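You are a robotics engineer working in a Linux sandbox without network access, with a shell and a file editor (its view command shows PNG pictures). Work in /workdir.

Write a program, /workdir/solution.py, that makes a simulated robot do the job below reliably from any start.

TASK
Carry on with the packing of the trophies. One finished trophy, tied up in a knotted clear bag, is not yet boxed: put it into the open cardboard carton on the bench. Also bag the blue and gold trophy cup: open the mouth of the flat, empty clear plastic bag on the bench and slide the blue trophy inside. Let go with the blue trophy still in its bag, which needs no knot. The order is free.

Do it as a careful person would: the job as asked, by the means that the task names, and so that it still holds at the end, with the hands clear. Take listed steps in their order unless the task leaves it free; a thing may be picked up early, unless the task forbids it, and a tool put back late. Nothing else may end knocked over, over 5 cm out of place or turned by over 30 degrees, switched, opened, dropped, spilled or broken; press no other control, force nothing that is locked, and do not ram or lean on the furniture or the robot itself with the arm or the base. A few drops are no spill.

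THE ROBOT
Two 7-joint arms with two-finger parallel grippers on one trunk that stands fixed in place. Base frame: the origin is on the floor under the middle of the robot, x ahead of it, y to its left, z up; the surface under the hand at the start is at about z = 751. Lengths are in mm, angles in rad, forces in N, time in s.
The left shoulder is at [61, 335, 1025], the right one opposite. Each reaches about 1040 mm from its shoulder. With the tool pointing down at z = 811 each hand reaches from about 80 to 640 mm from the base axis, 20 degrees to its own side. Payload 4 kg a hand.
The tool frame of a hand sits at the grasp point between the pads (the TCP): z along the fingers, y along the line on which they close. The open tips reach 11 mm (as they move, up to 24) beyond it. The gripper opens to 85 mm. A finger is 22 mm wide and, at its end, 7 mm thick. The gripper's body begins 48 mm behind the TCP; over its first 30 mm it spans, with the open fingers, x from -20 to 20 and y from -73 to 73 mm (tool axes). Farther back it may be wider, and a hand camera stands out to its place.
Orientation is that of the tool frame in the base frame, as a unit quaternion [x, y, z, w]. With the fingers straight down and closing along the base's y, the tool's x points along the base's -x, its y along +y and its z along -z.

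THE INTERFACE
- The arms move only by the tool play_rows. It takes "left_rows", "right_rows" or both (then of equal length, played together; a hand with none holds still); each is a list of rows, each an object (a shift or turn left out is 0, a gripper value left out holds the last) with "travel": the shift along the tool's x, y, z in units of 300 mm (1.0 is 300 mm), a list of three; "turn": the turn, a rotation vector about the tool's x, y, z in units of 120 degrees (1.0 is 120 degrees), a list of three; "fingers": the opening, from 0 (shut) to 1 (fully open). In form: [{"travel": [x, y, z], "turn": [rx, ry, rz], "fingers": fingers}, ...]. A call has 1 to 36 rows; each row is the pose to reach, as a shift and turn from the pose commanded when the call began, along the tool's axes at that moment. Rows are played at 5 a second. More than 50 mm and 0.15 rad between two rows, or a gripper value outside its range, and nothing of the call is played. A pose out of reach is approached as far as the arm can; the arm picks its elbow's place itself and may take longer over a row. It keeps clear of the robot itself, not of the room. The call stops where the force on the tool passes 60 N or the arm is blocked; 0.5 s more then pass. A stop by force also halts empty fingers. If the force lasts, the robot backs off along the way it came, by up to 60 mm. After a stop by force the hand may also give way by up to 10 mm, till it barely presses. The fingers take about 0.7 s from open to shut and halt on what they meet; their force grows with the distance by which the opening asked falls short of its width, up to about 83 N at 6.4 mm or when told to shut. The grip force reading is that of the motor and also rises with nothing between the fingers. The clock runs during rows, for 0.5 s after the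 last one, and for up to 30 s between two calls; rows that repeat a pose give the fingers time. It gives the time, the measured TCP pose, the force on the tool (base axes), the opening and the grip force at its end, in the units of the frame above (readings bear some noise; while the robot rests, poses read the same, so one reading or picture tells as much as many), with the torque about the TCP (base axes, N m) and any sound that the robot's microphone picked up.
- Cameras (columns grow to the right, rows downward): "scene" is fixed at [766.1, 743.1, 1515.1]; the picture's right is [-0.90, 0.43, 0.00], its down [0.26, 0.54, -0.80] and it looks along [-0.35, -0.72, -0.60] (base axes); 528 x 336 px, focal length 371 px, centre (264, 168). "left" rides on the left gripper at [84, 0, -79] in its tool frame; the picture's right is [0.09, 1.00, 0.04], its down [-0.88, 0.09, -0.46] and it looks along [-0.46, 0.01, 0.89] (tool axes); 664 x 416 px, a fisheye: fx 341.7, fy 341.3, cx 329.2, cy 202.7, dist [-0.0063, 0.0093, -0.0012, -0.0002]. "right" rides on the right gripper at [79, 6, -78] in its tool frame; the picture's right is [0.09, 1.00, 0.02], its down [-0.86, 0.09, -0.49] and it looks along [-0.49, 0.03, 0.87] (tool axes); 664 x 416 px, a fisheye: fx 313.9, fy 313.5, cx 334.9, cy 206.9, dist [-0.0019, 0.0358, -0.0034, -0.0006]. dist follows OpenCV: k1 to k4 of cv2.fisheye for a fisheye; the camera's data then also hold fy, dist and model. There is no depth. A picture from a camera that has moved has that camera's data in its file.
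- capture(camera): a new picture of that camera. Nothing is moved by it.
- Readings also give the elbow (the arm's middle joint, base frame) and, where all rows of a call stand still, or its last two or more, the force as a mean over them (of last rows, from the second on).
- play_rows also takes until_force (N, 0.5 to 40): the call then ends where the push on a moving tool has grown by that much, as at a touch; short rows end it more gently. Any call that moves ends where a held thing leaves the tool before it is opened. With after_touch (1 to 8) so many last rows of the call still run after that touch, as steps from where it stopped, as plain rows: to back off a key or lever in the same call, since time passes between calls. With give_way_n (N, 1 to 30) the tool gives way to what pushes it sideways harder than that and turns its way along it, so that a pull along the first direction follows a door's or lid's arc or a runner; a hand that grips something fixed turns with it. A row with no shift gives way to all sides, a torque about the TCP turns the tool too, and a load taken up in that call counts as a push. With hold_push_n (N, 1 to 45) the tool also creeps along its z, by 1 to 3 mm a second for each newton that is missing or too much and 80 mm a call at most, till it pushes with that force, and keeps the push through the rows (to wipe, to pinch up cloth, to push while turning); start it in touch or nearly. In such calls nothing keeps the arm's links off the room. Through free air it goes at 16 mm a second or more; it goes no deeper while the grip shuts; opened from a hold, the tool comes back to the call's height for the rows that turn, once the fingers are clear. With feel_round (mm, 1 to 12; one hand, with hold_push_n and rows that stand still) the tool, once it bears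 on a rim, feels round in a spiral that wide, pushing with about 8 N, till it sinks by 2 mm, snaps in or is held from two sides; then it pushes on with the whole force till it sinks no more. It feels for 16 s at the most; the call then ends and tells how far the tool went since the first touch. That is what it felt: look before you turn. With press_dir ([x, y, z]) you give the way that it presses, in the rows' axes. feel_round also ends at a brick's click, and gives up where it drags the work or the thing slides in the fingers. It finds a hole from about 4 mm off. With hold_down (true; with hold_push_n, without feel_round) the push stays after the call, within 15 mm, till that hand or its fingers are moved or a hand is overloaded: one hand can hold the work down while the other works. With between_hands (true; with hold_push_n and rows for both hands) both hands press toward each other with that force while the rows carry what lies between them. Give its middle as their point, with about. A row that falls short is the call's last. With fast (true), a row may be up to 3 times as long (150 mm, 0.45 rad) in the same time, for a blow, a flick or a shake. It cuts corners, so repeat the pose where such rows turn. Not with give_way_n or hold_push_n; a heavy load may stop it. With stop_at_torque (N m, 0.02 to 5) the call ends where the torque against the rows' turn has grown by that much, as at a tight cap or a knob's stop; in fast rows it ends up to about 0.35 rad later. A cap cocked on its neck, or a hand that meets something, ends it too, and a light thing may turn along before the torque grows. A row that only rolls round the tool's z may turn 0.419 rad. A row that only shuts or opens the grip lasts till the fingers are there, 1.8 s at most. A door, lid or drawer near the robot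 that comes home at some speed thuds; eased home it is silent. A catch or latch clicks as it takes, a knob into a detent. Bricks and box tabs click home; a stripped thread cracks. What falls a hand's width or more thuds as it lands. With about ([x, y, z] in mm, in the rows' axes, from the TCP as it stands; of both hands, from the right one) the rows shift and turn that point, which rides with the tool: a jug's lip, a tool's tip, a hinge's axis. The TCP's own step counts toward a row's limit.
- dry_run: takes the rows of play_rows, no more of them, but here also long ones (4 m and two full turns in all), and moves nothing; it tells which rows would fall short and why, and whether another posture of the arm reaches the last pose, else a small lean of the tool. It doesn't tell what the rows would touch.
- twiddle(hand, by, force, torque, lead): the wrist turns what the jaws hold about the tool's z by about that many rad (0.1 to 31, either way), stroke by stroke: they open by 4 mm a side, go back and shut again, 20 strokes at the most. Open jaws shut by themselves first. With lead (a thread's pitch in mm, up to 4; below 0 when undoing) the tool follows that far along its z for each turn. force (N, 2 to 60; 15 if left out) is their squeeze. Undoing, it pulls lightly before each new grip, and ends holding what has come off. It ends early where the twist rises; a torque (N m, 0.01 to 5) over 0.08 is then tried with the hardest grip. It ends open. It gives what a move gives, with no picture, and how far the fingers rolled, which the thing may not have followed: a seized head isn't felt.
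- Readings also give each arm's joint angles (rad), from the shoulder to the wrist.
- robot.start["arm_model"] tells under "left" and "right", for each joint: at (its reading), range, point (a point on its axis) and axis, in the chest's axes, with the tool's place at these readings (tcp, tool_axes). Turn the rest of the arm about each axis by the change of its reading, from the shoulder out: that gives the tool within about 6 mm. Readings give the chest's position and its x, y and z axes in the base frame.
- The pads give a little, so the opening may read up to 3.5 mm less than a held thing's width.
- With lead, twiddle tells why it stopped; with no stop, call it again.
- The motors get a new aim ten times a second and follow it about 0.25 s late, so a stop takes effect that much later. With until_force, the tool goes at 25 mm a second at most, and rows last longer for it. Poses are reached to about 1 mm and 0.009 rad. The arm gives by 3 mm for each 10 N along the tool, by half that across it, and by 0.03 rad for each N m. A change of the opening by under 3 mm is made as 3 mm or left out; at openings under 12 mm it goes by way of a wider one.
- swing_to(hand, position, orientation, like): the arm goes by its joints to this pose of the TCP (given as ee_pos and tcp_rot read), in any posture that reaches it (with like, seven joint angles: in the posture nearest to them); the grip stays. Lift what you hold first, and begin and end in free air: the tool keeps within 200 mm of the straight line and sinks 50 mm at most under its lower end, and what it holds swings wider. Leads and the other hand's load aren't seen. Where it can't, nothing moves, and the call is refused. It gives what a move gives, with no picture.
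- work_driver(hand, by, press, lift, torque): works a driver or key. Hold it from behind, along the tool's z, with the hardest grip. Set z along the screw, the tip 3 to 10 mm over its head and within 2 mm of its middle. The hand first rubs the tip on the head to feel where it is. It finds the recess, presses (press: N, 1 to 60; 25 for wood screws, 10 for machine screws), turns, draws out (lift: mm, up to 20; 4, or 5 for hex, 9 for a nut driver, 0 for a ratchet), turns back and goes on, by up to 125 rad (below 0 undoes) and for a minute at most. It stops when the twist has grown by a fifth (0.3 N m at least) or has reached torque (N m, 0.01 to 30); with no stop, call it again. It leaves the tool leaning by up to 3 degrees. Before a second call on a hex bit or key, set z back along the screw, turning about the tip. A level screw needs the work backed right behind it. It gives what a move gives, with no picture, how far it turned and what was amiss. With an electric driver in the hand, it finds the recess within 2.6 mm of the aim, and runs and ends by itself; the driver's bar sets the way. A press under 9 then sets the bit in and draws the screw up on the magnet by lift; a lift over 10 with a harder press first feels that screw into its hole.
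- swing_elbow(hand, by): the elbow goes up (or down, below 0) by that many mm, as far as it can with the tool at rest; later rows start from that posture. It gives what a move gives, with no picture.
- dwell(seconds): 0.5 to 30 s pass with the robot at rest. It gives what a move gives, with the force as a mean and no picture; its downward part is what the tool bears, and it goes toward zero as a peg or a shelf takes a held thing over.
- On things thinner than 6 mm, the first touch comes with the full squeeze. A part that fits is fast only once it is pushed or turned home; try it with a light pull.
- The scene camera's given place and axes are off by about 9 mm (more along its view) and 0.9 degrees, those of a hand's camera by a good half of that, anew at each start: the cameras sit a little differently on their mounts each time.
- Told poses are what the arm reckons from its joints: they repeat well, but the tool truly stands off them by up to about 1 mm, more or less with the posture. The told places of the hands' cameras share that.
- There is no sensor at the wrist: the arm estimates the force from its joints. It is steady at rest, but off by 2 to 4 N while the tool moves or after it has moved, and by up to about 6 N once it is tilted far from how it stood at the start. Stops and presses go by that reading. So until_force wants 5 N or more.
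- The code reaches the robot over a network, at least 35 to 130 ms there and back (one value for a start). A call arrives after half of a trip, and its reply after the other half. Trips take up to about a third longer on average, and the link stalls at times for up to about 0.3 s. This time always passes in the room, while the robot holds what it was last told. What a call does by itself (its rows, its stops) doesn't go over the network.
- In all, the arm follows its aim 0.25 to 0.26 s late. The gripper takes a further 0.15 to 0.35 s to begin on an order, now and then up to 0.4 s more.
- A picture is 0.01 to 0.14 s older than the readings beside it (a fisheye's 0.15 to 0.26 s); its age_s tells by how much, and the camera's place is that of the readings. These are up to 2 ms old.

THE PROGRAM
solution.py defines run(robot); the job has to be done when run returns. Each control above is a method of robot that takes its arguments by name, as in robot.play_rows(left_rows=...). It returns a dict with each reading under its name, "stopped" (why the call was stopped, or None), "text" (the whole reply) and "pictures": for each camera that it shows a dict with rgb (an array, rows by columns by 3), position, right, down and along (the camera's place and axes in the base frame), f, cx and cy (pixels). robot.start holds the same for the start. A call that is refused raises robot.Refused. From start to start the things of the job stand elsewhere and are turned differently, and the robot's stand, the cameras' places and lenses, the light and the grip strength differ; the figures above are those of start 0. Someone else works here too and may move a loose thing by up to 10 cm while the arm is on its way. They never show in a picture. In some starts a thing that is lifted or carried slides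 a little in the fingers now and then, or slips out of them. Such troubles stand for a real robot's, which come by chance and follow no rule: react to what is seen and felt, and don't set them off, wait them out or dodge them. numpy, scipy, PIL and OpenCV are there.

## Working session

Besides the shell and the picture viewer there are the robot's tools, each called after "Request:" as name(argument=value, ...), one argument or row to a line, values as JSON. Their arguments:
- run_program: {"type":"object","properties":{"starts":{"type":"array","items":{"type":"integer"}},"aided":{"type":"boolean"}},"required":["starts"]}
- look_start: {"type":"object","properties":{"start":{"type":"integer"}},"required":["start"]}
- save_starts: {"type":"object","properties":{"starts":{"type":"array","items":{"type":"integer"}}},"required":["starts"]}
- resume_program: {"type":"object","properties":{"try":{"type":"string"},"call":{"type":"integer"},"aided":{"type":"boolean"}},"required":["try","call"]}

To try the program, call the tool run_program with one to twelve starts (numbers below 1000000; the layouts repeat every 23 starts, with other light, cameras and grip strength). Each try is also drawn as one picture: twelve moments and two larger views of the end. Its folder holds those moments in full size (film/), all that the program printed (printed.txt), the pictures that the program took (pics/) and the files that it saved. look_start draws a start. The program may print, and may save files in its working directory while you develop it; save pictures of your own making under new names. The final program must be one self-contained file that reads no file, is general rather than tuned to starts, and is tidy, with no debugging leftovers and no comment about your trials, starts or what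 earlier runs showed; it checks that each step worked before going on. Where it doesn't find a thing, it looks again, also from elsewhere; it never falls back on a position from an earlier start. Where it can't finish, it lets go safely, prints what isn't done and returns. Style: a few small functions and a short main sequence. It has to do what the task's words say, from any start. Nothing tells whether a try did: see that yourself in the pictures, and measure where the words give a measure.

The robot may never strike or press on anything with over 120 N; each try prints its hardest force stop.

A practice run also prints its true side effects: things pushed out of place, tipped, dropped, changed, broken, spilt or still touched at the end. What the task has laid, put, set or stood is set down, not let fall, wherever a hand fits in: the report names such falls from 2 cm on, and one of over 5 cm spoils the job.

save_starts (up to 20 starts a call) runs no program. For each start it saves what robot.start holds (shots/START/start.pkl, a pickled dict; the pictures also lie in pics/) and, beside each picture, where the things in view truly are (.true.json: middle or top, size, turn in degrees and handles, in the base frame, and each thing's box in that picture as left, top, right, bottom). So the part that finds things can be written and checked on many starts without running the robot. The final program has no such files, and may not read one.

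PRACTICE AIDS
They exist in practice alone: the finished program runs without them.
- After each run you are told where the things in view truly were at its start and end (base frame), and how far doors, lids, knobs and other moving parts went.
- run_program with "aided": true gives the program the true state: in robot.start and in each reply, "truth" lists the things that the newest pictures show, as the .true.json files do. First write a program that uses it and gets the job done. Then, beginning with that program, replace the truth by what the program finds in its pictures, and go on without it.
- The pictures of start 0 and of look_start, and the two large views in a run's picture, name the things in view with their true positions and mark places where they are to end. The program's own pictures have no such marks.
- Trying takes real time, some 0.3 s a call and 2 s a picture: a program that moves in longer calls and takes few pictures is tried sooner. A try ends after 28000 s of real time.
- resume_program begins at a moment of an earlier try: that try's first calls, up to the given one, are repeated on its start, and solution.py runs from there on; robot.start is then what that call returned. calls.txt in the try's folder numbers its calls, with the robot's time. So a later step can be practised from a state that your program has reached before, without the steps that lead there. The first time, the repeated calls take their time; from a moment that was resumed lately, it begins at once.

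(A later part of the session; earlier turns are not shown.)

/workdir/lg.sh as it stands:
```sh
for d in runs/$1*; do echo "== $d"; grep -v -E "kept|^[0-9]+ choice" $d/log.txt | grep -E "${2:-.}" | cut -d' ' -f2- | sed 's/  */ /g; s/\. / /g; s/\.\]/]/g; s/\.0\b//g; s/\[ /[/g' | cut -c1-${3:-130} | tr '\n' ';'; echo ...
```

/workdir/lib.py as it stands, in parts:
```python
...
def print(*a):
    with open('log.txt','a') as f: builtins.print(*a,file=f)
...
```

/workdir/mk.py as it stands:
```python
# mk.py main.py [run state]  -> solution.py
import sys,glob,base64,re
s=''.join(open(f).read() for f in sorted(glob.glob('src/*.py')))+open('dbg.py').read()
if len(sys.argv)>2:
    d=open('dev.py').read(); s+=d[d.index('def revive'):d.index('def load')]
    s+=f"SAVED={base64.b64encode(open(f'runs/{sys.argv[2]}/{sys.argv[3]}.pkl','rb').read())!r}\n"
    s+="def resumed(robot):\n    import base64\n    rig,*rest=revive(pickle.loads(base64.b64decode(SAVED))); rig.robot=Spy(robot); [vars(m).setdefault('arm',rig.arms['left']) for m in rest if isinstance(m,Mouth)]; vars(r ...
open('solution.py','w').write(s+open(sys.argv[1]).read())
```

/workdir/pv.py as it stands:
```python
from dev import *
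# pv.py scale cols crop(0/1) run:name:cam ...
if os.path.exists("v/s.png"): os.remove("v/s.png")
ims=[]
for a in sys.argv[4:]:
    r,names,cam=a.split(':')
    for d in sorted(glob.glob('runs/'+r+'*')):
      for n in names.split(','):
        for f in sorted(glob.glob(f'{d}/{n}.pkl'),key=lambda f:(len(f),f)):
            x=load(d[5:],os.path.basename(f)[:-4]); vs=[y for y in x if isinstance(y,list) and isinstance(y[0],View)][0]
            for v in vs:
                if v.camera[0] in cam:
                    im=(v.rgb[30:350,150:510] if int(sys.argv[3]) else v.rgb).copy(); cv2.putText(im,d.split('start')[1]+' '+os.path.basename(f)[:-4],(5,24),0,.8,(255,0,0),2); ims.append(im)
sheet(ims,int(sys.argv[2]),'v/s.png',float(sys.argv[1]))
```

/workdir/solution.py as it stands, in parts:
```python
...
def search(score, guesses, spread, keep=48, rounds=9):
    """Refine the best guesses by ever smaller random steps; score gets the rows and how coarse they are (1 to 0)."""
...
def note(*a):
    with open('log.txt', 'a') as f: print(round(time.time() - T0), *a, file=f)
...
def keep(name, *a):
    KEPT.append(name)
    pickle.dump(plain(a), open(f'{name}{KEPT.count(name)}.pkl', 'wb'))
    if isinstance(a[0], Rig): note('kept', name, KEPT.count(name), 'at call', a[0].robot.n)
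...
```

View /workdir/v/s.png

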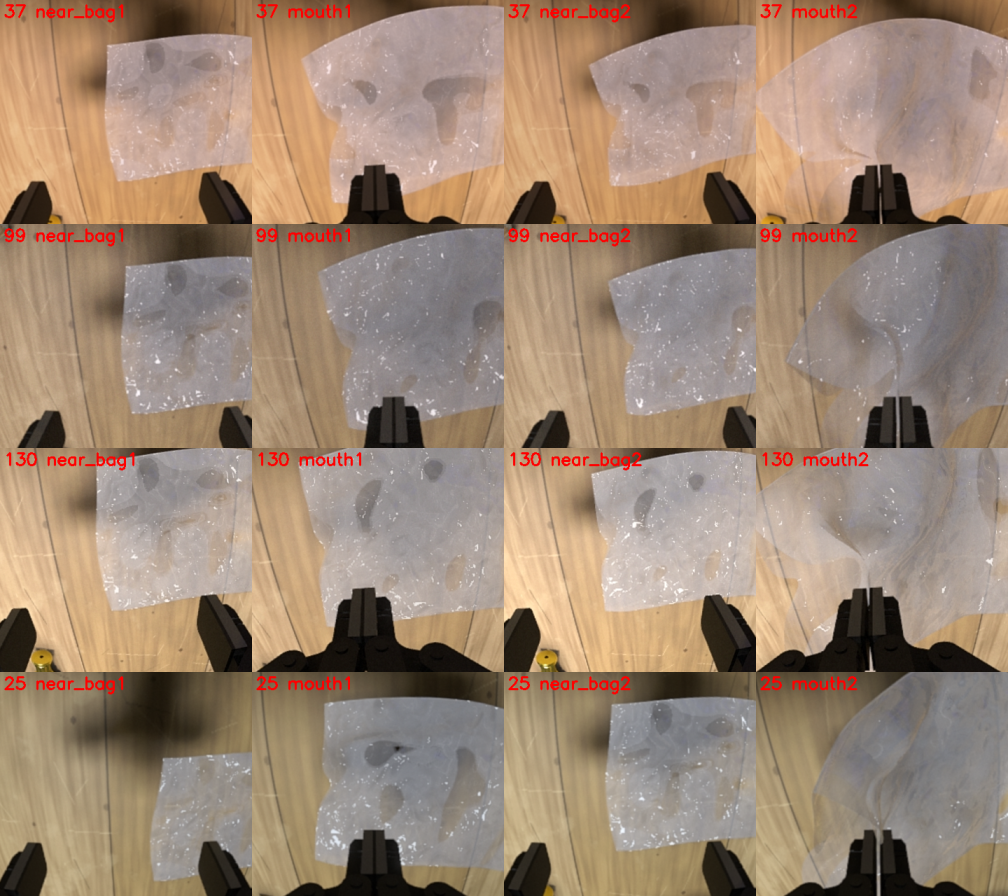

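```bash
cd /workdir && for r in $(ls runs | cut -d_ -f1 | sort -u | awk '$1>=60'); do n=$(cat runs/${r}_*/log.txt 2>/dev/null | grep -c " pinch"); [ $n -gt 0 ] && echo -n "$r:$n "; done; echo; for r in 080 10{0,1,2,3,4,5,6,7} 09{2,3,4,5,6,7,8,9}; do grep -H " pinch" runs/${r}_*/log.txt 2>/dev/null | sed 's/runs\///; s/\/log.txt:[0-9]*//' | cut -c1-110; done; ls -t e*.py p*.py | head -12
```

```text
061:30 066:8 068:15 070:12 080:11 089:9 091:7 107:1 108:9 112:1 113:4 114:8 
080_start101 pinch 35 [22. -5.] (1.5, 40.4) 1.5 40.3
080_start102 pinch 40 [26. -4.] (1.2, 5.3) 0.9 45.0
080_start104 pinch 34 [22. -4.] (1.3, 94.7) 1.3 94.8
080_start106 pinch 39 [24. -5.] (1.7, 0.5) 0.0 65.2
080_start106 pinch 43 [42. -8.] (1.7, 81.7) 1.7 81.3
080_start110 pinch 35 [23. -5.] (1.3, 95.5) 1.3 95.0
080_start111 pinch 40 [24. -6.] (1.1, 7.2) 0.9 28.4
080_start114 pinch 34 [21. -4.] (1.2, 64.3) 1.2 64.5
080_start92 pinch 35 [22. -3.] (1.3, 59.6) 1.3 59.2
080_start96 pinch 38 [24. -6.] (1.5, 5.9) 1.5 32.1
080_start99 pinch 40 [24. -5.] (1.3, 3.2) 0.4 88.0
107_start130 pinch 46 [29. -4.] (1.2, 5.3) 1.2 4.2
e36.py
p2.py
p5.py
p4.py
p3.py
p1.py
e35.py
e34.py
e33.py
e32.py
e31.py
e30.py
```

```bash
cd /workdir && for r in 061 066 068 070; do echo "-- $r"; grep -H " pinch" runs/${r}_*/log.txt | sed 's/runs\/[0-9]*_start//; s/\/log.txt:[0-9]* pinch//; s/  */ /g' | cut -c1-60 | tr '\n' ';'; echo; sed -n '/^def pinch/,/^def open_mouth/p' $(ls -d runs/${r}_* | head -1)/solution.py | grep -E "grip|move" | head -8; done; cat e34.py; cat p5.py
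```

```text
-- 061
24 32.233496232555225 [23. -6.] 1.5 1.2;24 32.233496232555225 [14. -5.] 0.0 0.0;24 39.58499537331343 [15. -5.] 1.5 1.5;24 33.929996034268655 [23. -2.] 1.5 1.5;24 32.233496232555225 [32. -2.] 1.5 1.5;26 31.782825170519075 [22. -6.] 0.8 0.8;26 31.782825170519075 [24. -6.] 1.5 1.5;26 39.031539683093605 [ 25. -11.] 1.5 1.5;26 33.45560544265166 [33. -8.] 1.5 1.5;26 31.782825170519075 [ 35. -12.] 1.5 1.5;28 31.250993650800652 [22. -5.] 0.4 0.4;28 31.250993650800652 [27. -9.] 1.2 1.2;28 38.37841325536922 [ 34. -14.] 1.6 1.6;28 32.895782790316474 [ 18. -20.] 1.6 1.6;28 31.250993650800652 [ 28. -18.] 1.6 1.6;31 32.317646547746286 [24. -4.] 0.0 0.0;31 32.317646547746286 [30. -4.] 1.1 1.1;31 39.68833786565333 [ 35. -12.] 1.5 1.5;31 34.018575313417145 [39. -8.] 1.5 1.5;31 32.317646547746286 [38. -6.] 1.5 1.5;33 32.41777816713734 [24. -4.] 1.1 1.1;33 32.41777816713734 [18. -8.] 1.4 1.4;33 39.811306521045864 [ 33. -10.] 1.4 1.4;33 34.12397701803931 [ 34. -14.] 2.5 2.2;33 32.41777816713734 [ 42. -11.] 1.4 1.4;40 28.259091422355848 [21. -4.] 1.6 1.2;40 28.259091422355848 [30. -7.] 1.6 1.6;40 34.70414736078788 [ 10. -14.] 1.2 1.2;40 29.74641202353247 [ 13. -12.] 1.6 1.6;40 28.259091422355848 [22. -8.] 1.6 1.6;
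    rig.move('left', shift(26 * Z) @ tool, pace=30, opening=spread)
    rig.move('left', shift(3 * Z) @ tool)
    rig.grip('left', spread, 4, hold_push_n=8)
    rig.grip('left', 0, 3, hold_push_n=8)
    rig.try_move({'left': [shift(30 * Z) @ tool]}, pace=12)
-- 066
24 40 [24. -5.] 0.0 0.0 43.0;24 43 [32. -3.] 1.5 1.5 54.3;27 38 [23. -4.] 4.8 1.6 6.9;29 39 [24. -6.] 5.2 1.6 57.8;30 40 [25. -6.] 6.7 1.6 24.9;32 35 [22. -3.] 1.5 1.5 12.3;33 40 [25. -5.] 0.0 0.0 21.2;33 43 [ 41. -10.] 2.9 1.4 25.9;
    rig.move('left', shift(26 * Z) @ tool, pace=30, opening=spread)
    rig.move('left', shift(3 * Z) @ tool)
        rig.grip('left', opening, 5, hold_push_n=32)
    rig.try_move({'left': [shift(30 * Z) @ tool]}, pace=12)
-- 068
24 firm 8.5 27.4 27.5;24 40 [26. -6.] 0.8 0.8 19.7;27 38 [23. -5.] 1.6 1.6 20.5;29 firm 8.1 27.5 27.5;29 39 [25. -6.] 0.8 0.8 30.3;30 40 [25. -6.] 1.6 1.3 5.2;33 firm 6.8 27.9 27.9;33 40 [26. -4.] 1.4 1.4 24.7;34 firm 5.3 28.7 28.8;34 38 [23. -6.] 1.2 1.2 92.4;36 35 [22. -4.] 1.4 1.4 49.7;37 firm 4.8 28.9 28.9;37 39 [23. -5.] 1.7 1.7 33.4;38 39 [25. -6.] 0.7 0.7 46.4;39 38 [26. -3.] 1.3 1.3 10.1;
    rig.move('left', shift(26 * Z) @ tool, pace=30, opening=spread)
    rig.move('left', shift(3 * Z) @ tool)
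    rig.try_move({'left': [shift(30 * Z) @ tool]}, pace=12)
-- 070
23 35 [23. -2.] 1.6 1.6 3.8;25 39 [25. -5.] 1.1 1.1 15.8;26 39 [25. -5.] 1.2 1.2 23.4;27 38 [24. -4.] 1.6 1.6 5.4;28 38 [24. -5.] 0.8 0.8 43.7;30 40 [25. -6.] 1.6 1.6 25.0;31 40 [26. -4.] 0.9 0.9 96.8;40 35 [22. -5.] 1.2 1.2 92.8;41 34 [23. -5.] 1.2 1.2 96.0;42 40 [24. -6.] 1.6 1.3 0.6;43 35 [21. -4.] 1.5 1.5 20.0;44 40 [25. -5.] 1.3 1.3 4.7;
    rig.move('left', shift(26 * Z) @ tool, pace=30, opening=spread)
    rig.move('left', shift(3 * Z) @ tool)
    rig.try_move({'left': [shift(30 * Z) @ tool]}, pace=12)

def run(robot):
    rig,bench=resumed(robot); H='right'; bench.lying.pop('pack',None)
    rig.held[H]=inverse(top_grip(bench.scale)); rig.trails[H]=[rig.pose(H)]
    goal=boxing_way(rig,bench,np.array([180,-31,0,-1,10,-6,9,6,34.]))[0]; end=rig.arms[H].upright(goal[None])[0][0]
    print(rig.joints(H),place(rig.pose(H)),end,place(goal),rig.arms[H].limits)
    def sw(T,q):
        try: rig.state=robot.swing_to(hand=H,position=place(T).tolist(),orientation=Rotation.from_matrix(T[:3,:3]).as_quat().tolist(),**({} if q is None else dict(like=q.tolist()))); print('ok',rig.joints(H)); return True
        except robot.Refused as e: print('refused',e)
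    keep('a',rig.look('scene','right'))
    t,s=difference(rig.pose(H),goal); print(robot.dry_run(right_rows=[dict(travel=(t/300).tolist(),turn=(np.degrees(s)/120).tolist())])['text'][-300:])
    if not sw(goal,end):
        for q in np.linspace(rig.joints(H),end,6)[1:]:
            T=rig.arms[H].forward(q[None])[0][0]; print(place(T).round(),end=' '); sw(T,q)
    print(rig.try_move({H:[goal]},pace=20,until_force=8),rig.joints(H))
    keep('a',rig.look('scene','right'))

def run(robot):
    rig=Rig(robot); T=robot.start['truth']; g=lambda n:[t for t in T if t['name']==n]
    bench = survey(rig)
    attempt(rig, bag_trophy, bench)
```

```bash
cd /workdir && cat > fin.py <<'E'
import glob,re
s=''.join(open(f).read() for f in sorted(glob.glob('src/*.py')))
s=''.join(l for l in s.splitlines(True) if not re.match(r'\s*(note|keep)\(',l) and '# DEBUG' not in l)
assert 'note(' not in s and 'keep(' not in s
compile(s,'solution','exec'); open('solution.py','w').write(s); print(len(s.splitlines()),'lines; longest',max(map(len,s.splitlines())))
E
python fin.py; cp solution.py final_a.py; python mk.py e0.py; cp -r src src_115
```

```text
1258 lines; longest 135
```

Request:
run_program(
  starts=[138,139,140,141,142,143,144,145,146,147,148,149],
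)

```text
start 138: the program ran to its end; ended at 301 s after 125 calls; force stops 0; side effects: none; picture: runs/115_start138/film.png
truly, at the start (base frame, mm): knotted trophy pack middle [364.0, 284.0, 775.0], turned 2.0 degrees; packing carton middle [704.0, -302.0, 822.0], turned -83.0 degrees; trophy cup middle [398.0, -217.0, 783.0], turned 86.0 degrees; clear plastic bag middle [660.0, 24.0, 753.0]; packing carton near flap middle [512.0, -327.0, 944.0], turned to 140.3 degrees (shut 0.0, open 140.0); packing carton left flap middle [680.0, -119.0, 953.0], turned to 125.1 degrees (shut 0.0, open 125.0); trophy lid middle [626.0, -193.0, 794.0], turned -68.0 degrees; bagged trophy middle [640.0, -308.0, 788.0]
truly, at the end (base frame, mm): knotted trophy pack middle [700.0, -312.0, 784.0], turned -171.0 degrees; packing carton middle [704.0, -302.0, 822.0], turned -83.0 degrees; trophy cup middle [682.0, 17.0, 784.0], turned -13.0 degrees; clear plastic bag middle [666.0, 13.0, 781.0]; packing carton left flap middle [680.0, -119.0, 952.0], turned to 125.3 degrees (shut 0.0, open 125.0); trophy cup middle [585.0, 314.0, 783.0], turned -104.0 degrees; trophy cup middle [833.0, 188.0, 792.0], turned 157.0 degrees; packing carton near flap middle [511.0, -327.0, 944.0], turned to 140.5 degrees (shut 0.0, open 140.0); bagged trophy middle [774.0, -291.0, 781.0]; weighing tray middle [922.0, -42.0, 771.0], turned -4.0 degrees; packing carton rear flap middle [850.0, -283.0, 969.0], turned to 96.0 degrees (shut 0.0, open 110.0); shallow crate middle [845.0, 305.0, 803.0], turned -4.0 degrees; trophy cup middle [781.0, -292.0, 790.0], turned -103.0 degrees; trophy cup middle [847.0, 304.0, 791.0], turned -14.0 degrees; trophy lid middle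 [951.0, 179.0, 796.0], turned 157.0 degrees
truly, parts that move: packing carton near flap turns from 0 (shut) to 140 (open) degrees: 140.3 at the start, 140.3 to 140.5 on the way, 140.5 at the end; packing carton left flap turns from 0 (shut) to 125 (open) degrees: 125.1 at the start, 125.1 to 125.3 on the way, 125.3 at the end; packing carton right flap turns from 0 (shut) to 110 (open) degrees: 104 at the start, 104 to 104.1 on the way, 104.1 at the end; packing carton rear flap turns from 0 (shut) to 110 (open) degrees: 96 at the start, 96 to 96 on the way, 96 at the end

start 139: the program ran to its end; ended at 381 s after 157 calls; force stops 0; side effects: none; picture: runs/115_start139/film.png
truly, at the start (base frame, mm): knotted trophy pack middle [386.0, 374.0, 891.0], turned 17.0 degrees; packing carton middle [770.0, -505.0, 945.0], turned -13.0 degrees; trophy cup middle [408.0, -204.0, 901.0], turned 90.0 degrees; clear plastic bag middle [725.0, 93.0, 867.0]; packing carton left flap middle [566.0, -457.0, 1093.0], turned to 125.1 degrees (shut 0.0, open 125.0)
truly, at the end (base frame, mm): knotted trophy pack middle [779.0, -513.0, 908.0], turned -98.0 degrees; packing carton middle [770.0, -505.0, 945.0], turned -13.0 degrees; trophy cup middle [743.0, 96.0, 901.0], turned -4.0 degrees; clear plastic bag middle [726.0, 87.0, 898.0]; trophy cup middle [614.0, 414.0, 901.0], turned -99.0 degrees; trophy cup middle [906.0, 293.0, 910.0], turned 161.0 degrees
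truly, parts that move: packing carton left flap turns from 0 (shut) to 125 (open) degrees: 125.1 at the start, 125.1 to 125.2 on the way, 125.2 at the end; packing carton rear flap turns from 0 (shut) to 110 (open) degrees: 96 at the start, 96 to 96 on the way, 96 at the end; packing carton near flap turns from 0 (shut) to 140 (open) degrees: 140.3 at the start, 140.3 to 140.4 on the way, 140.4 at the end; packing carton right flap turns from 0 (shut) to 110 (open) degrees: 104 at the start, 104 to 104.1 on the way, 104.1 at the end

start 140: the program ran to its end; ended at 372 s after 156 calls; force stops 0; side effects: none; picture: runs/115_start140/film.png
truly, at the start (base frame, mm): knotted trophy pack middle [368.0, 379.0, 882.0], turned 3.0 degrees; packing carton middle [749.0, -303.0, 936.0], turned -8.0 degrees; trophy cup middle [408.0, -205.0, 892.0], turned 72.0 degrees; clear plastic bag middle [714.0, 97.0, 858.0]; packing carton left flap middle [543.0, -273.0, 1082.0], turned to 125.1 degrees (shut 0.0, open 125.0); packing carton rear flap middle [773.0, -140.0, 1101.0], turned to 96.0 degrees (shut 0.0, open 110.0)
truly, at the end (base frame, mm): packing carton middle [749.0, -303.0, 936.0], turned -8.0 degrees; trophy cup middle [731.0, 99.0, 892.0], turned -9.0 degrees; clear plastic bag middle [723.0, 90.0, 890.0]; packing carton rear flap middle [773.0, -140.0, 1101.0], turned to 96.0 degrees (shut 0.0, open 110.0); packing carton left flap middle [543.0, -273.0, 1082.0], turned to 125.2 degrees (shut 0.0, open 125.0); trophy cup middle [597.0, 412.0, 892.0], turned -79.0 degrees; bagged trophy middle [756.0, -225.0, 890.0]; trophy cup middle [888.0, 297.0, 901.0], turned -160.0 degrees
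truly, parts that move: packing carton left flap turns from 0 (shut) to 125 (open) degrees: 125.1 at the start, 125.1 to 125.2 on the way, 125.2 at the end; packing carton rear flap turns from 0 (shut) to 110 (open) degrees: 96 at the start, 96 to 96 on the way, 96 at the end; packing carton near flap turns from 0 (shut) to 140 (open) degrees: 140.1 at the start, 140.1 to 140.2 on the way, 140.2 at the end; packing carton right flap turns from 0 (shut) to 110 (open) degrees: 104 at the start, 104 to 104.1 on the way, 104.1 at the end

start 141: the program ran to its end; ended at 298 s after 119 calls; force stops 0; side effects: none; picture: runs/115_start141/film.png
truly, at the start (base frame, mm): knotted trophy pack middle [372.0, 356.0, 875.0], turned -15.0 degrees; packing carton middle [713.0, -434.0, 928.0], turned 91.0 degrees; trophy cup middle [381.0, -222.0, 884.0], turned 86.0 degrees; clear plastic bag middle [712.0, 46.0, 851.0]; packing carton rear flap middle [550.0, -437.0, 1091.0], turned to 96.0 degrees (shut 0.0, open 110.0); packing carton right flap middle [710.0, -254.0, 1085.0], turned to 104.0 degrees (shut 0.0, open 110.0)
truly, at the end (base frame, mm): knotted trophy pack middle [720.0, -441.0, 884.0], turned 3.0 degrees; packing carton middle [713.0, -434.0, 928.0], turned 91.0 degrees; trophy cup middle [734.0, 45.0, 885.0], turned -14.0 degrees; clear plastic bag middle [712.0, 36.0, 882.0]; packing carton right flap middle [710.0, -254.0, 1085.0], turned to 104.1 degrees (shut 0.0, open 110.0); trophy cup middle [627.0, 369.0, 884.0], turned -85.0 degrees; trophy cup middle [903.0, 230.0, 893.0], turned 157.0 degrees
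truly, parts that move: packing carton rear flap turns from 0 (shut) to 110 (open) degrees: 96 at the start, 96 to 96 on the way, 96 at the end; packing carton right flap turns from 0 (shut) to 110 (open) degrees: 104 at the start, 104 to 104.1 on the way, 104.1 at the end; packing carton left flap turns from 0 (shut) to 125 (open) degrees: 125.1 at the start, 125.1 to 125.2 on the way, 125.2 at the end; packing carton near flap turns from 0 (shut) to 140 (open) degrees: 140.3 at the start, 140.3 to 140.4 on the way, 140.4 at the end

start 142: the program ran to its end; ended at 384 s after 158 calls; force stops 0; side effects: none; picture: runs/115_start142/film.png
truly, at the start (base frame, mm): knotted trophy pack middle [560.0, 429.0, 859.0], turned 5.0 degrees; packing carton middle [931.0, -489.0, 911.0], turned -113.0 degrees; trophy cup middle [510.0, -110.0, 869.0], turned 66.0 degrees; clear plastic bag middle [839.0, 147.0, 836.0]
truly, at the end (base frame, mm): knotted trophy pack middle [942.0, -501.0, 885.0], turned -22.0 degrees; packing carton middle [931.0, -489.0, 911.0], turned -113.0 degrees; trophy cup middle [864.0, 154.0, 869.0], turned -3.0 degrees; clear plastic bag middle [843.0, 140.0, 867.0]; trophy cup middle [761.0, 465.0, 869.0], turned -105.0 degrees; trophy cup middle [1030.0, 324.0, 878.0], turned 156.0 degrees
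truly, parts that move: packing carton near flap turns from 0 (shut) to 140 (open) degrees: 140.2 at the start, 140.2 to 140.4 on the way, 140.4 at the end; packing carton right flap turns from 0 (shut) to 110 (open) degrees: 104 at the start, 104 to 104.1 on the way, 104.1 at the end; packing carton left flap turns from 0 (shut) to 125 (open) degrees: 125.1 at the start, 125.1 to 125.2 on the way, 125.2 at the end; packing carton rear flap turns from 0 (shut) to 110 (open) degrees: 96 at the start, 96 to 96 on the way, 96 at the end

start 143: the program ran to its end; ended at 294 s after 124 calls; force stops 0; side effects: none; picture: runs/115_start143/film.png
truly, at the start (base frame, mm): knotted trophy pack middle [388.0, 279.0, 851.0], turned 14.0 degrees; packing carton middle [691.0, -401.0, 903.0], turned -5.0 degrees; trophy cup middle [355.0, -271.0, 860.0], turned 64.0 degrees; clear plastic bag middle [693.0, -22.0, 827.0]; packing carton left flap middle [488.0, -384.0, 1047.0], turned to 125.0 degrees (shut 0.0, open 125.0); packing carton rear flap middle [704.0, -240.0, 1065.0], turned to 96.0 degrees (shut 0.0, open 110.0); bagged trophy middle [695.0, -330.0, 865.0]
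truly, at the end (base frame, mm): knotted trophy pack middle [690.0, -409.0, 861.0], turned -92.0 degrees; packing carton middle [691.0, -401.0, 903.0], turned -5.0 degrees; trophy cup middle [714.0, -24.0, 861.0], turned -11.0 degrees; clear plastic bag middle [696.0, -28.0, 858.0]; packing carton rear flap middle [704.0, -240.0, 1065.0], turned to 96.0 degrees (shut 0.0, open 110.0); trophy cup middle [624.0, 300.0, 860.0], turned -87.0 degrees; packing carton left flap middle [488.0, -384.0, 1046.0], turned to 125.1 degrees (shut 0.0, open 125.0); trophy cup middle [890.0, 151.0, 869.0], turned 154.0 degrees
truly, parts that move: packing carton left flap turns from 0 (shut) to 125 (open) degrees: 125 at the start, 125 to 125.1 on the way, 125.1 at the end; packing carton rear flap turns from 0 (shut) to 110 (open) degrees: 96 at the start, 96 to 96 on the way, 96 at the end; packing carton near flap turns from 0 (shut) to 140 (open) degrees: 140 at the start, 140 to 140.1 on the way, 140.1 at the end; packing carton right flap turns from 0 (shut) to 110 (open) degrees: 104 at the start, 104 to 104 on the way, 104 at the end

start 144: the program ran to its end; ended at 385 s after 164 calls; force stops 0; side effects: none; picture: runs/115_start144/film.png
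truly, at the start (base frame, mm): knotted trophy pack middle [402.0, 388.0, 855.0], turned 3.0 degrees; packing carton middle [859.0, -574.0, 907.0], turned -41.0 degrees; trophy cup middle [399.0, -183.0, 864.0], turned 69.0 degrees; clear plastic bag middle [714.0, 103.0, 831.0]; packing carton left flap middle [703.0, -441.0, 1052.0], turned to 125.0 degrees (shut 0.0, open 125.0)
truly, at the end (base frame, mm): knotted trophy pack middle [863.0, -590.0, 869.0], turned -126.0 degrees; packing carton middle [859.0, -574.0, 907.0], turned -41.0 degrees; trophy cup middle [735.0, 112.0, 864.0], turned -6.0 degrees; clear plastic bag middle [720.0, 110.0, 862.0]; trophy cup middle [610.0, 418.0, 864.0], turned -81.0 degrees; trophy cup middle [893.0, 294.0, 873.0], turned -162.0 degrees
truly, parts that move: packing carton left flap turns from 0 (shut) to 125 (open) degrees: 125 at the start, 125 to 125.1 on the way, 125.1 at the end; packing carton near flap turns from 0 (shut) to 140 (open) degrees: 140 at the start, 140 to 140.1 on the way, 140.1 at the end; packing carton rear flap turns from 0 (shut) to 110 (open) degrees: 96 at the start, 96 to 96 on the way, 96 at the end; packing carton right flap turns from 0 (shut) to 110 (open) degrees: 104 at the start, 104 to 104 on the way, 104 at the end

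start 145: the program ran to its end; ended at 326 s after 125 calls; force stops 0; side effects: none; picture: runs/115_start145/film.png
truly, at the start (base frame, mm): knotted trophy pack middle [322.0, 301.0, 880.0], turned 3.0 degrees; packing carton middle [579.0, -645.0, 934.0], turned -88.0 degrees; trophy cup middle [320.0, -281.0, 890.0], turned 88.0 degrees; clear plastic bag middle [650.0, 2.0, 856.0]; packing carton left flap middle [572.0, -436.0, 1082.0], turned to 125.1 degrees (shut 0.0, open 125.0)
truly, at the end (base frame, mm): knotted trophy pack middle [575.0, -649.0, 893.0], turned -175.0 degrees; packing carton middle [579.0, -645.0, 934.0], turned -88.0 degrees; trophy cup middle [668.0, 2.0, 890.0], turned -8.0 degrees; clear plastic bag middle [652.0, -2.0, 887.0]; trophy cup middle [554.0, 328.0, 890.0], turned -83.0 degrees; trophy cup middle [840.0, 195.0, 899.0], turned 158.0 degrees; packing carton left flap middle [572.0, -435.0, 1082.0], turned to 125.2 degrees (shut 0.0, open 125.0)
truly, parts that move: packing carton left flap turns from 0 (shut) to 125 (open) degrees: 125.1 at the start, 125.1 to 125.2 on the way, 125.2 at the end; packing carton near flap turns from 0 (shut) to 140 (open) degrees: 140 at the start, 140 to 140.1 on the way, 140.1 at the end; packing carton rear flap turns from 0 (shut) to 110 (open) degrees: 96 at the start, 96 to 96 on the way, 96 at the end; packing carton right flap turns from 0 (shut) to 110 (open) degrees: 104 at the start, 104 to 104 on the way, 104 at the end

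start 146: the program ran to its end; ended at 320 s after 137 calls; force stops 0; side effects: none; picture: runs/115_start146/film.png
truly, at the start (base frame, mm): knotted trophy pack middle [357.0, 349.0, 874.0], turned -5.0 degrees; packing carton middle [744.0, -274.0, 927.0], turned -174.0 degrees; trophy cup middle [421.0, -230.0, 884.0], turned 73.0 degrees; clear plastic bag middle [724.0, 78.0, 850.0]; packing carton right flap middle [563.0, -293.0, 1087.0], turned to 104.0 degrees (shut 0.0, open 110.0); packing carton near flap middle [721.0, -56.0, 1065.0], turned to 140.3 degrees (shut 0.0, open 140.0)
truly, at the end (base frame, mm): knotted trophy pack middle [742.0, -285.0, 884.0], turned -80.0 degrees; packing carton middle [744.0, -274.0, 927.0], turned -174.0 degrees; trophy cup middle [726.0, 85.0, 884.0], turned 2.0 degrees; clear plastic bag middle [721.0, 71.0, 881.0]; packing carton near flap middle [721.0, -56.0, 1065.0], turned to 140.4 degrees (shut 0.0, open 140.0); trophy cup middle [736.0, -192.0, 891.0], turned -154.0 degrees; bagged trophy middle [736.0, -192.0, 883.0]; packing carton right flap middle [563.0, -293.0, 1087.0], turned to 104.1 degrees (shut 0.0, open 110.0); trophy cup middle [603.0, 393.0, 884.0], turned -78.0 degrees; trophy cup middle [897.0, 284.0, 893.0], turned 163.0 degrees
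truly, parts that move: packing carton right flap turns from 0 (shut) to 110 (open) degrees: 104 at the start, 104 to 104.1 on the way, 104.1 at the end; packing carton near flap turns from 0 (shut) to 140 (open) degrees: 140.3 at the start, 140.3 to 140.4 on the way, 140.4 at the end; packing carton rear flap turns from 0 (shut) to 110 (open) degrees: 96 at the start, 96 to 96 on the way, 96 at the end; packing carton left flap turns from 0 (shut) to 125 (open) degrees: 125.1 at the start, 125.1 to 125.2 on the way, 125.2 at the end

start 147: the program ran to its end; ended at 294 s after 122 calls; force stops 0; side effects: none; picture: runs/115_start147/film.png
truly, at the start (base frame, mm): knotted trophy pack middle [376.0, 319.0, 773.0], turned 5.0 degrees; packing carton middle [686.0, -466.0, 820.0], turned 133.0 degrees; trophy cup middle [406.0, -194.0, 781.0], turned 89.0 degrees; clear plastic bag middle [653.0, 60.0, 751.0]; packing carton right flap middle [577.0, -349.0, 960.0], turned to 104.0 degrees (shut 0.0, open 110.0); trophy cup middle [563.0, 343.0, 781.0], turned -82.0 degrees; packing carton rear flap middle [580.0, -566.0, 965.0], turned to 96.0 degrees (shut 0.0, open 110.0)
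truly, at the end (base frame, mm): knotted trophy pack middle [693.0, -470.0, 795.0], turned 38.0 degrees; packing carton middle [686.0, -466.0, 820.0], turned 133.0 degrees; trophy cup middle [675.0, 56.0, 781.0], turned -9.0 degrees; clear plastic bag middle [657.0, 43.0, 778.0]; trophy cup middle [563.0, 343.0, 781.0], turned -82.0 degrees; trophy cup middle [815.0, 231.0, 789.0], turned 160.0 degrees; packing carton right flap middle [577.0, -349.0, 960.0], turned to 104.1 degrees (shut 0.0, open 110.0); weighing tray middle [916.0, 8.0, 767.0], turned -1.0 degrees; shallow crate middle [821.0, 347.0, 801.0], turned -1.0 degrees; trophy cup middle [823.0, 347.0, 789.0], turned -11.0 degrees; trophy lid middle [933.0, 229.0, 793.0], turned 160.0 degrees
truly, parts that move: packing carton right flap turns from 0 (shut) to 110 (open) degrees: 104 at the start, 104 to 104.1 on the way, 104.1 at the end; packing carton rear flap turns from 0 (shut) to 110 (open) degrees: 96 at the start, 96 to 96 on the way, 96 at the end; packing carton near flap turns from 0 (shut) to 140 (open) degrees: 140.3 at the start, 140.3 to 140.4 on the way, 140.4 at the end; packing carton left flap turns from 0 (shut) to 125 (open) degrees: 125.1 at the start, 125.1 to 125.2 on the way, 125.2 at the end

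start 148: the program ran to its end; ended at 370 s after 154 calls; force stops 0; side effects: none; picture: runs/115_start148/film.png
truly, at the start (base frame, mm): knotted trophy pack middle [399.0, 396.0, 892.0], turned 9.0 degrees; packing carton middle [850.0, -436.0, 946.0], turned 43.0 degrees; trophy cup middle [424.0, -172.0, 902.0], turned 92.0 degrees; clear plastic bag middle [732.0, 134.0, 868.0]; packing carton rear flap middle [737.0, -314.0, 1112.0], turned to 96.0 degrees (shut 0.0, open 110.0)
truly, at the end (base frame, mm): knotted trophy pack middle [856.0, -446.0, 901.0], turned -43.0 degrees; packing carton middle [848.0, -437.0, 946.0], turned 43.0 degrees; trophy cup middle [753.0, 136.0, 902.0], turned -8.0 degrees; clear plastic bag middle [738.0, 132.0, 899.0]; trophy cup middle [609.0, 451.0, 902.0], turned -97.0 degrees; trophy cup middle [905.0, 341.0, 911.0], turned 163.0 degrees
truly, parts that move: packing carton rear flap turns from 0 (shut) to 110 (open) degrees: 96 at the start, 96 to 96 on the way, 96 at the end; packing carton left flap turns from 0 (shut) to 125 (open) degrees: 125.1 at the start, 125.1 to 125.2 on the way, 125.2 at the end; packing carton right flap turns from 0 (shut) to 110 (open) degrees: 104 at the start, 104 to 104.1 on the way, 104.1 at the end; packing carton near flap turns from 0 (shut) to 140 (open) degrees: 140.3 at the start, 140.3 to 140.4 on the way, 140.4 at the end

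start 149: the program ran to its end; ended at 289 s after 120 calls; force stops 0; side effects: none; picture: runs/115_start149/film.png
truly, at the start (base frame, mm): knotted trophy pack middle [362.0, 355.0, 844.0], turned 11.0 degrees; packing carton middle [738.0, -484.0, 896.0], turned 83.0 degrees; trophy cup middle [370.0, -187.0, 853.0], turned 72.0 degrees; clear plastic bag middle [669.0, 106.0, 821.0]; packing carton rear flap middle [578.0, -465.0, 1057.0], turned to 96.0 degrees (shut 0.0, open 110.0); packing carton right flap middle [759.0, -308.0, 1050.0], turned to 104.0 degrees (shut 0.0, open 110.0)
truly, at the end (base frame, mm): packing carton middle [738.0, -484.0, 896.0], turned 83.0 degrees; trophy cup middle [693.0, 104.0, 854.0], turned -11.0 degrees; clear plastic bag middle [674.0, 95.0, 850.0]; trophy cup middle [554.0, 414.0, 853.0], turned -98.0 degrees; trophy cup middle [839.0, 304.0, 862.0], turned 162.0 degrees
truly, parts that move: packing carton rear flap turns from 0 (shut) to 110 (open) degrees: 96 at the start, 96 to 96 on the way, 96 at the end; packing carton right flap turns from 0 (shut) to 110 (open) degrees: 104 at the start, 104 to 104.1 on the way, 104.1 at the end; packing carton left flap turns from 0 (shut) to 125 (open) degrees: 125.1 at the start, 125.1 to 125.2 on the way, 125.2 at the end; packing carton near flap turns from 0 (shut) to 140 (open) degrees: 140.3 at the start, 140.3 to 140.4 on the way, 140.4 at the end
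```

```bash
cd /workdir; cat runs/115*/printed.txt | head; bash lg.sh 115 'pinch|bare|SETBACK|STOP|SHORT|feed False|glints|laid|grip failed|REFUSED' 60; python pv.py 0.4 4 0 '115:end1:l'
```

```text
== runs/115_start138
STOP call 49 play_rows row 7 (right hand): the force on the ;laid 56 [0.4 -0.9 -0.8] 46.1;glints 0.13;pinch 41 [26 -4] (5.6, 1.4) 1.5 36.4;bare 0;end bare 0.001;
== runs/115_start139
STOP call 49 play_rows row 12 (left hand): the force on the ;laid 26 [-0.6 0.6 -0.4] 60.7;STOP call 82 play_rows row 7 (right hand): the force on the ;laid 55 [0 0.8 2.4] 47.5;glints 0.133;SHORT call 107 2 {'left': (3, [0.45, 0.71, 0.03, 1.27, -0.01;pinch 47 [27 -5] (5.9, 1.8) 1.7 59.6;bare 0;STOP call 149 play_rows row 5 (right hand): the force on the;end bare 0.007;
== runs/115_start140
laid 25 [-0.9 3 4.6] 60.5;STOP call 82 play_rows row 6 (right hand): the force on the ;laid 57 [1.2 2.6 1.5] 59.2;glints 0.141;pinch 46 [29 -6] (7.9, 2.7) 1.3 14.8;bare 0;STOP call 148 play_rows row 5 (right hand): the force on the;end bare 0.014;
== runs/115_start141
STOP call 47 play_rows row 11 (right hand): the force on the;laid 48 [0.7 0.2 0.3] 59.5;glints 0.092;SHORT call 70 2 {'left': (3, [0.51, 0.75, 0.03, 1.25, -0.02,;pinch 46 [28 -6] (8.3, 1.7) 1.6 19.3;bare 0;end bare 0.009;
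== runs/115_start142
STOP call 49 play_rows row 12 (left hand): the force on the ;laid 26 [-1.2 -0.8 1.5] 52.4;laid 43 [0 0.4 3.2] 53.2;glints 0.116;SHORT call 105 2 {'left': (3, [0.28, 0.98, 0.05, 0.82, -0.04;pinch 45 [27 -4] (6.8, 1.1) 1.2 64.6;STOP call 134 play_rows row 8 (left hand): the arm was block;feed False;bare 0.008;end bare 0.009;
== runs/115_start143
STOP call 50 play_rows row 7 (right hand): the force on the ;laid 54 [1.9 -0.5 -0.8] 48.4;glints 0.186;SHORT call 75 2 {'left': (3, [0.61, 0.82, 0.02, 1.2, -0.03, ;pinch 45 [26 -4] (6.8, 2) 1.2 70.7;bare 0;end bare 0.01;
== runs/115_start144
laid 25 [0.5 0.1 3.5] 58.3;REFUSED swing 0.7 [0.38 0.41 -0.35 0.68 -0.9 1.66 0.07] [0.4;STOP call 89 play_rows row 6 (right hand): the force on the ;laid 68 [0.4 -0.2 1.3] 56.8;glints 0.078;SHORT call 115 2 {'left': (3, [0.44, 0.72, 0.02, 1.38, -0.02;pinch 45 [27 -4] (7.3, 2.3) 1.5 24.7;bare 0;end bare 0.001;
== runs/115_start145
STOP call 50 play_rows row 9 (right hand): the force on the ;laid 49 [-0.1 1.3 2.2] 58.1;glints 0.119;SHORT call 77 2 {'left': (3, [0.65, 0.68, 0.04, 1.36, -0.04,;pinch 47 [27 -6] (7.7, 2) 1.8 17.4;bare 0;STOP call 117 play_rows row 5 (right hand): the force on the;end bare 0.001;
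== runs/115_start146
laid 31 [-0.6 0.1 3.6] 48.9;glints 0.167;SHORT call 71 2 {'left': (3, [0.49, 0.74, 0.04, 1.25, -0.03,;pinch 46 [28 -4] (7.5, 2.6) 1.6 42.9;bare 0.009;STOP call 129 play_rows row 4 (right hand): the force on the;end bare 0.005;
== runs/115_start147
STOP call 52 play_rows row 8 (right hand): the force on the ;laid 58 [-0.2 0.6 0.9] 54;glints 0.07;SHORT call 75 2 {'left': (3, [0.56, 0.79, 0.05, 1.52, -0.04,;pinch 41 [25 -4] (7.2, 1.7) 1.4 32.4;bare 0.001;end bare 0.004;
== runs/115_start148
STOP call 50 play_rows row 12 (left hand): the force on the ;laid 26 [1.4 -0.1 2.9] 56;STOP call 81 play_rows row 4 (right hand): the force on the ;laid 73 [-1.8 -1.4 -0.2] 54.5;glints 0.095;SHORT call 105 2 {'left': (3, [0.4, 0.7, 0.05, 1.28, -0.03, ;pinch 46 [29 -4] (8, 0) 1.5 46.8;bare 0;end bare 0.002;
== runs/115_start149
STOP call 48 play_rows row 7 (right hand): the force on the ;laid 54 [-2.2 0.3 -0.7] 57.4;glints 0.1;SHORT call 71 2 {'left': (3, [0.49, 0.66, 0.04, 1.53, -0.03,;pinch 45 [27 -5] (8.9, 0.1) 1.1 65.2;bare 0;end bare 0.002;
```

View /workdir/v/s.png

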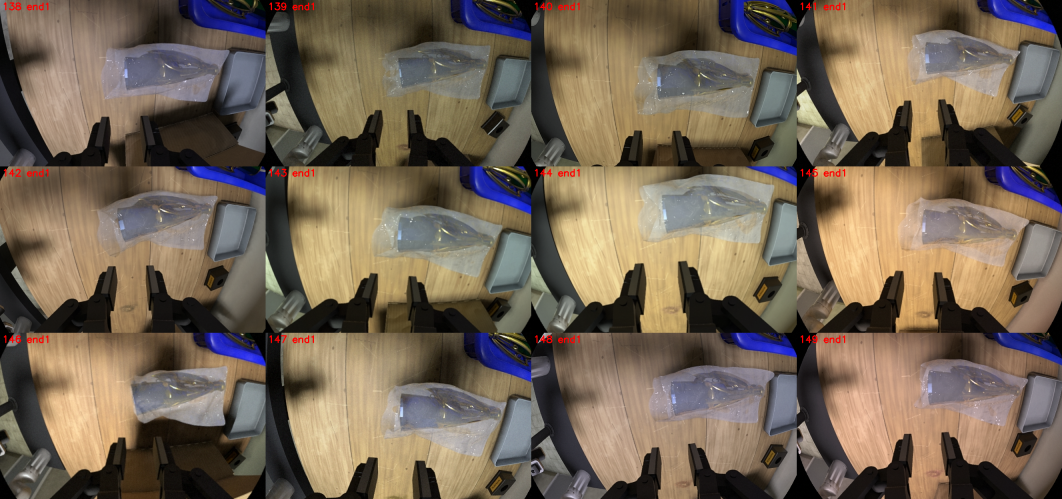

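```bash
cd /workdir; bash lg.sh 115_start146 'feed|in hand|held' 110; bash lg.sh 115_start142 'feed|in hand|STOP' 150; python pv.py 0.9 3 1 '115_start146:feed1,end1:lr' '115_start140:boxed1:r' '115_start149:boxed1:r' '115_start148:boxed1:r'
```

```text
== runs/115_start146
held 55.1 61.4;held 6.5 64.9;in hand [4.5 0.3 -0.2 -0.5 0.9] 0.17 foot [[8 2 -0]];feed -20 (1.6, [1, 1, -0]) (5.2, [0, -1, -2]);feed 35 (1.6, [0, -1, 0]) (5.2, [-0, -2, -1]);feed 90 (1.6, [-0, -1, 0]) (5.2, [-0, -2, -2]);feed 145 (1.6, [2, 1, -1]) (5.2, [-1, -4, -1]);feed 200 (1.6, [1, -2, -0]) (3.6, [0, -2, -1]);feed 235 (1.6, [1, -1, -0]) (3.6, [-1, -3, -2]);
== runs/115_start142
STOP call 49 play_rows row 12 (left hand): the force on the tool changed by as much as [-1.2, -0.8, 1.5] [0.1, -0.1, 0.3];in hand [4.3 1.2 -3 0.7 -1.5] 0.25 foot [[-2 -2 -3]];STOP call 134 play_rows row 8 (left hand): the arm was blocked (arm near the other arm); [0, -2.3, 1.2] [0.5, -0.3, -1];feed False;feed -65 (1.2, [0, -2, 1]) (5.2, [-0, 0, -2]);feed -10 (1.2, [1, -2, 0]) (5.2, [0, -0, -1]);feed 45 (1.2, [-0, -2, 1]) (5.2, [-0, -1, 0]);feed 100 (1.2, [-2, -2, 2]) (5.2, [1, -2, -0]);feed 155 (1.2, [-0, -0, 0]) (5.2, [1, -0, -2]);feed 210 (1.2, [0, -0, -0]) (5.2, [0, 1, -1]);feed 235 (1.2, [-1, 0, 0]) (5.2, [-1, 1, -0]);
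```

View /workdir/v/s.png

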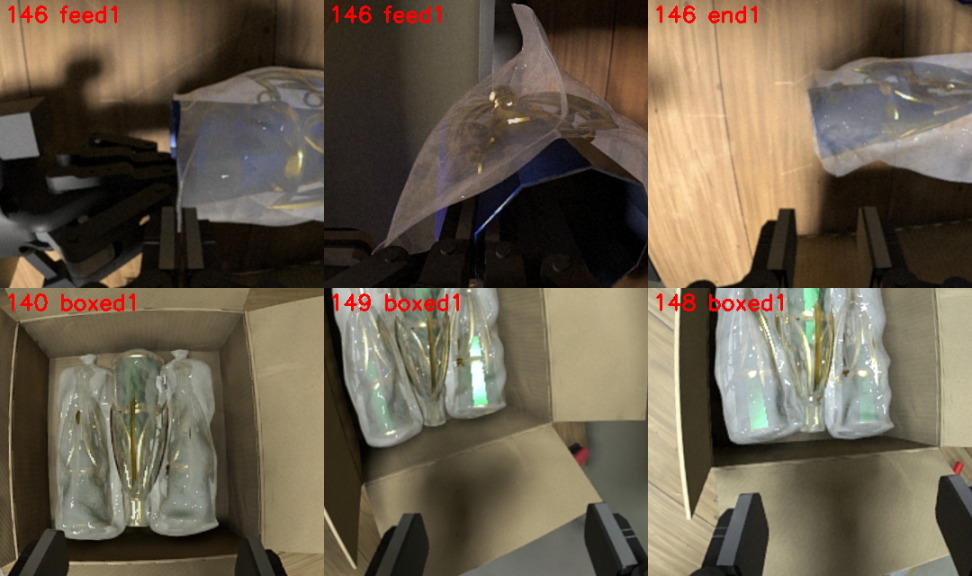

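```bash
cd /workdir; python fin.py; cp solution.py final_a.py; python - <<'E'
import ast,re
s=open('solution.py').read(); t=ast.parse(s)
for f in ast.walk(t):
    if isinstance(f,ast.FunctionDef):
        st={n.id for n in ast.walk(f) if isinstance(n,ast.Name) and isinstance(n.ctx,ast.Store)}; ld={n.id for n in ast.walk(f) if isinstance(n,ast.Name) and isinstance(n.ctx,ast.Load)}
        un=(st|{a.arg for a in f.args.args})-ld-{'_','self'}
        if un: print('unused in',f.name,un)
        if len(re.findall(r'\b'+f.name+r'\b',s))<2: print('unused fn',f.name)
for n in set(re.findall(r'\b[A-Z_]{3,}\b',s)):
    if len(re.findall(r'\b'+n+r'\b',s))<2 and 'cv2.'+n not in s: print('unused const',n)
print([l for l in s.splitlines() if re.search(r'open\(|pickle|truth|DEBUG|print\(',l)])
E
```

```text
1258 lines; longest 135
unused in set_down {'bench'}
unused in pinch {'bench'}
unused in measure_held {'fit'}
unused const ZYZ
["        print('Setback:', trouble)", "        print('Not done: the pack is not boxed and the trophy is not bagged;', trouble)", "        print('Not done: the pack is not boxed')", "        print('Not done: the trophy is not bagged')"]
```

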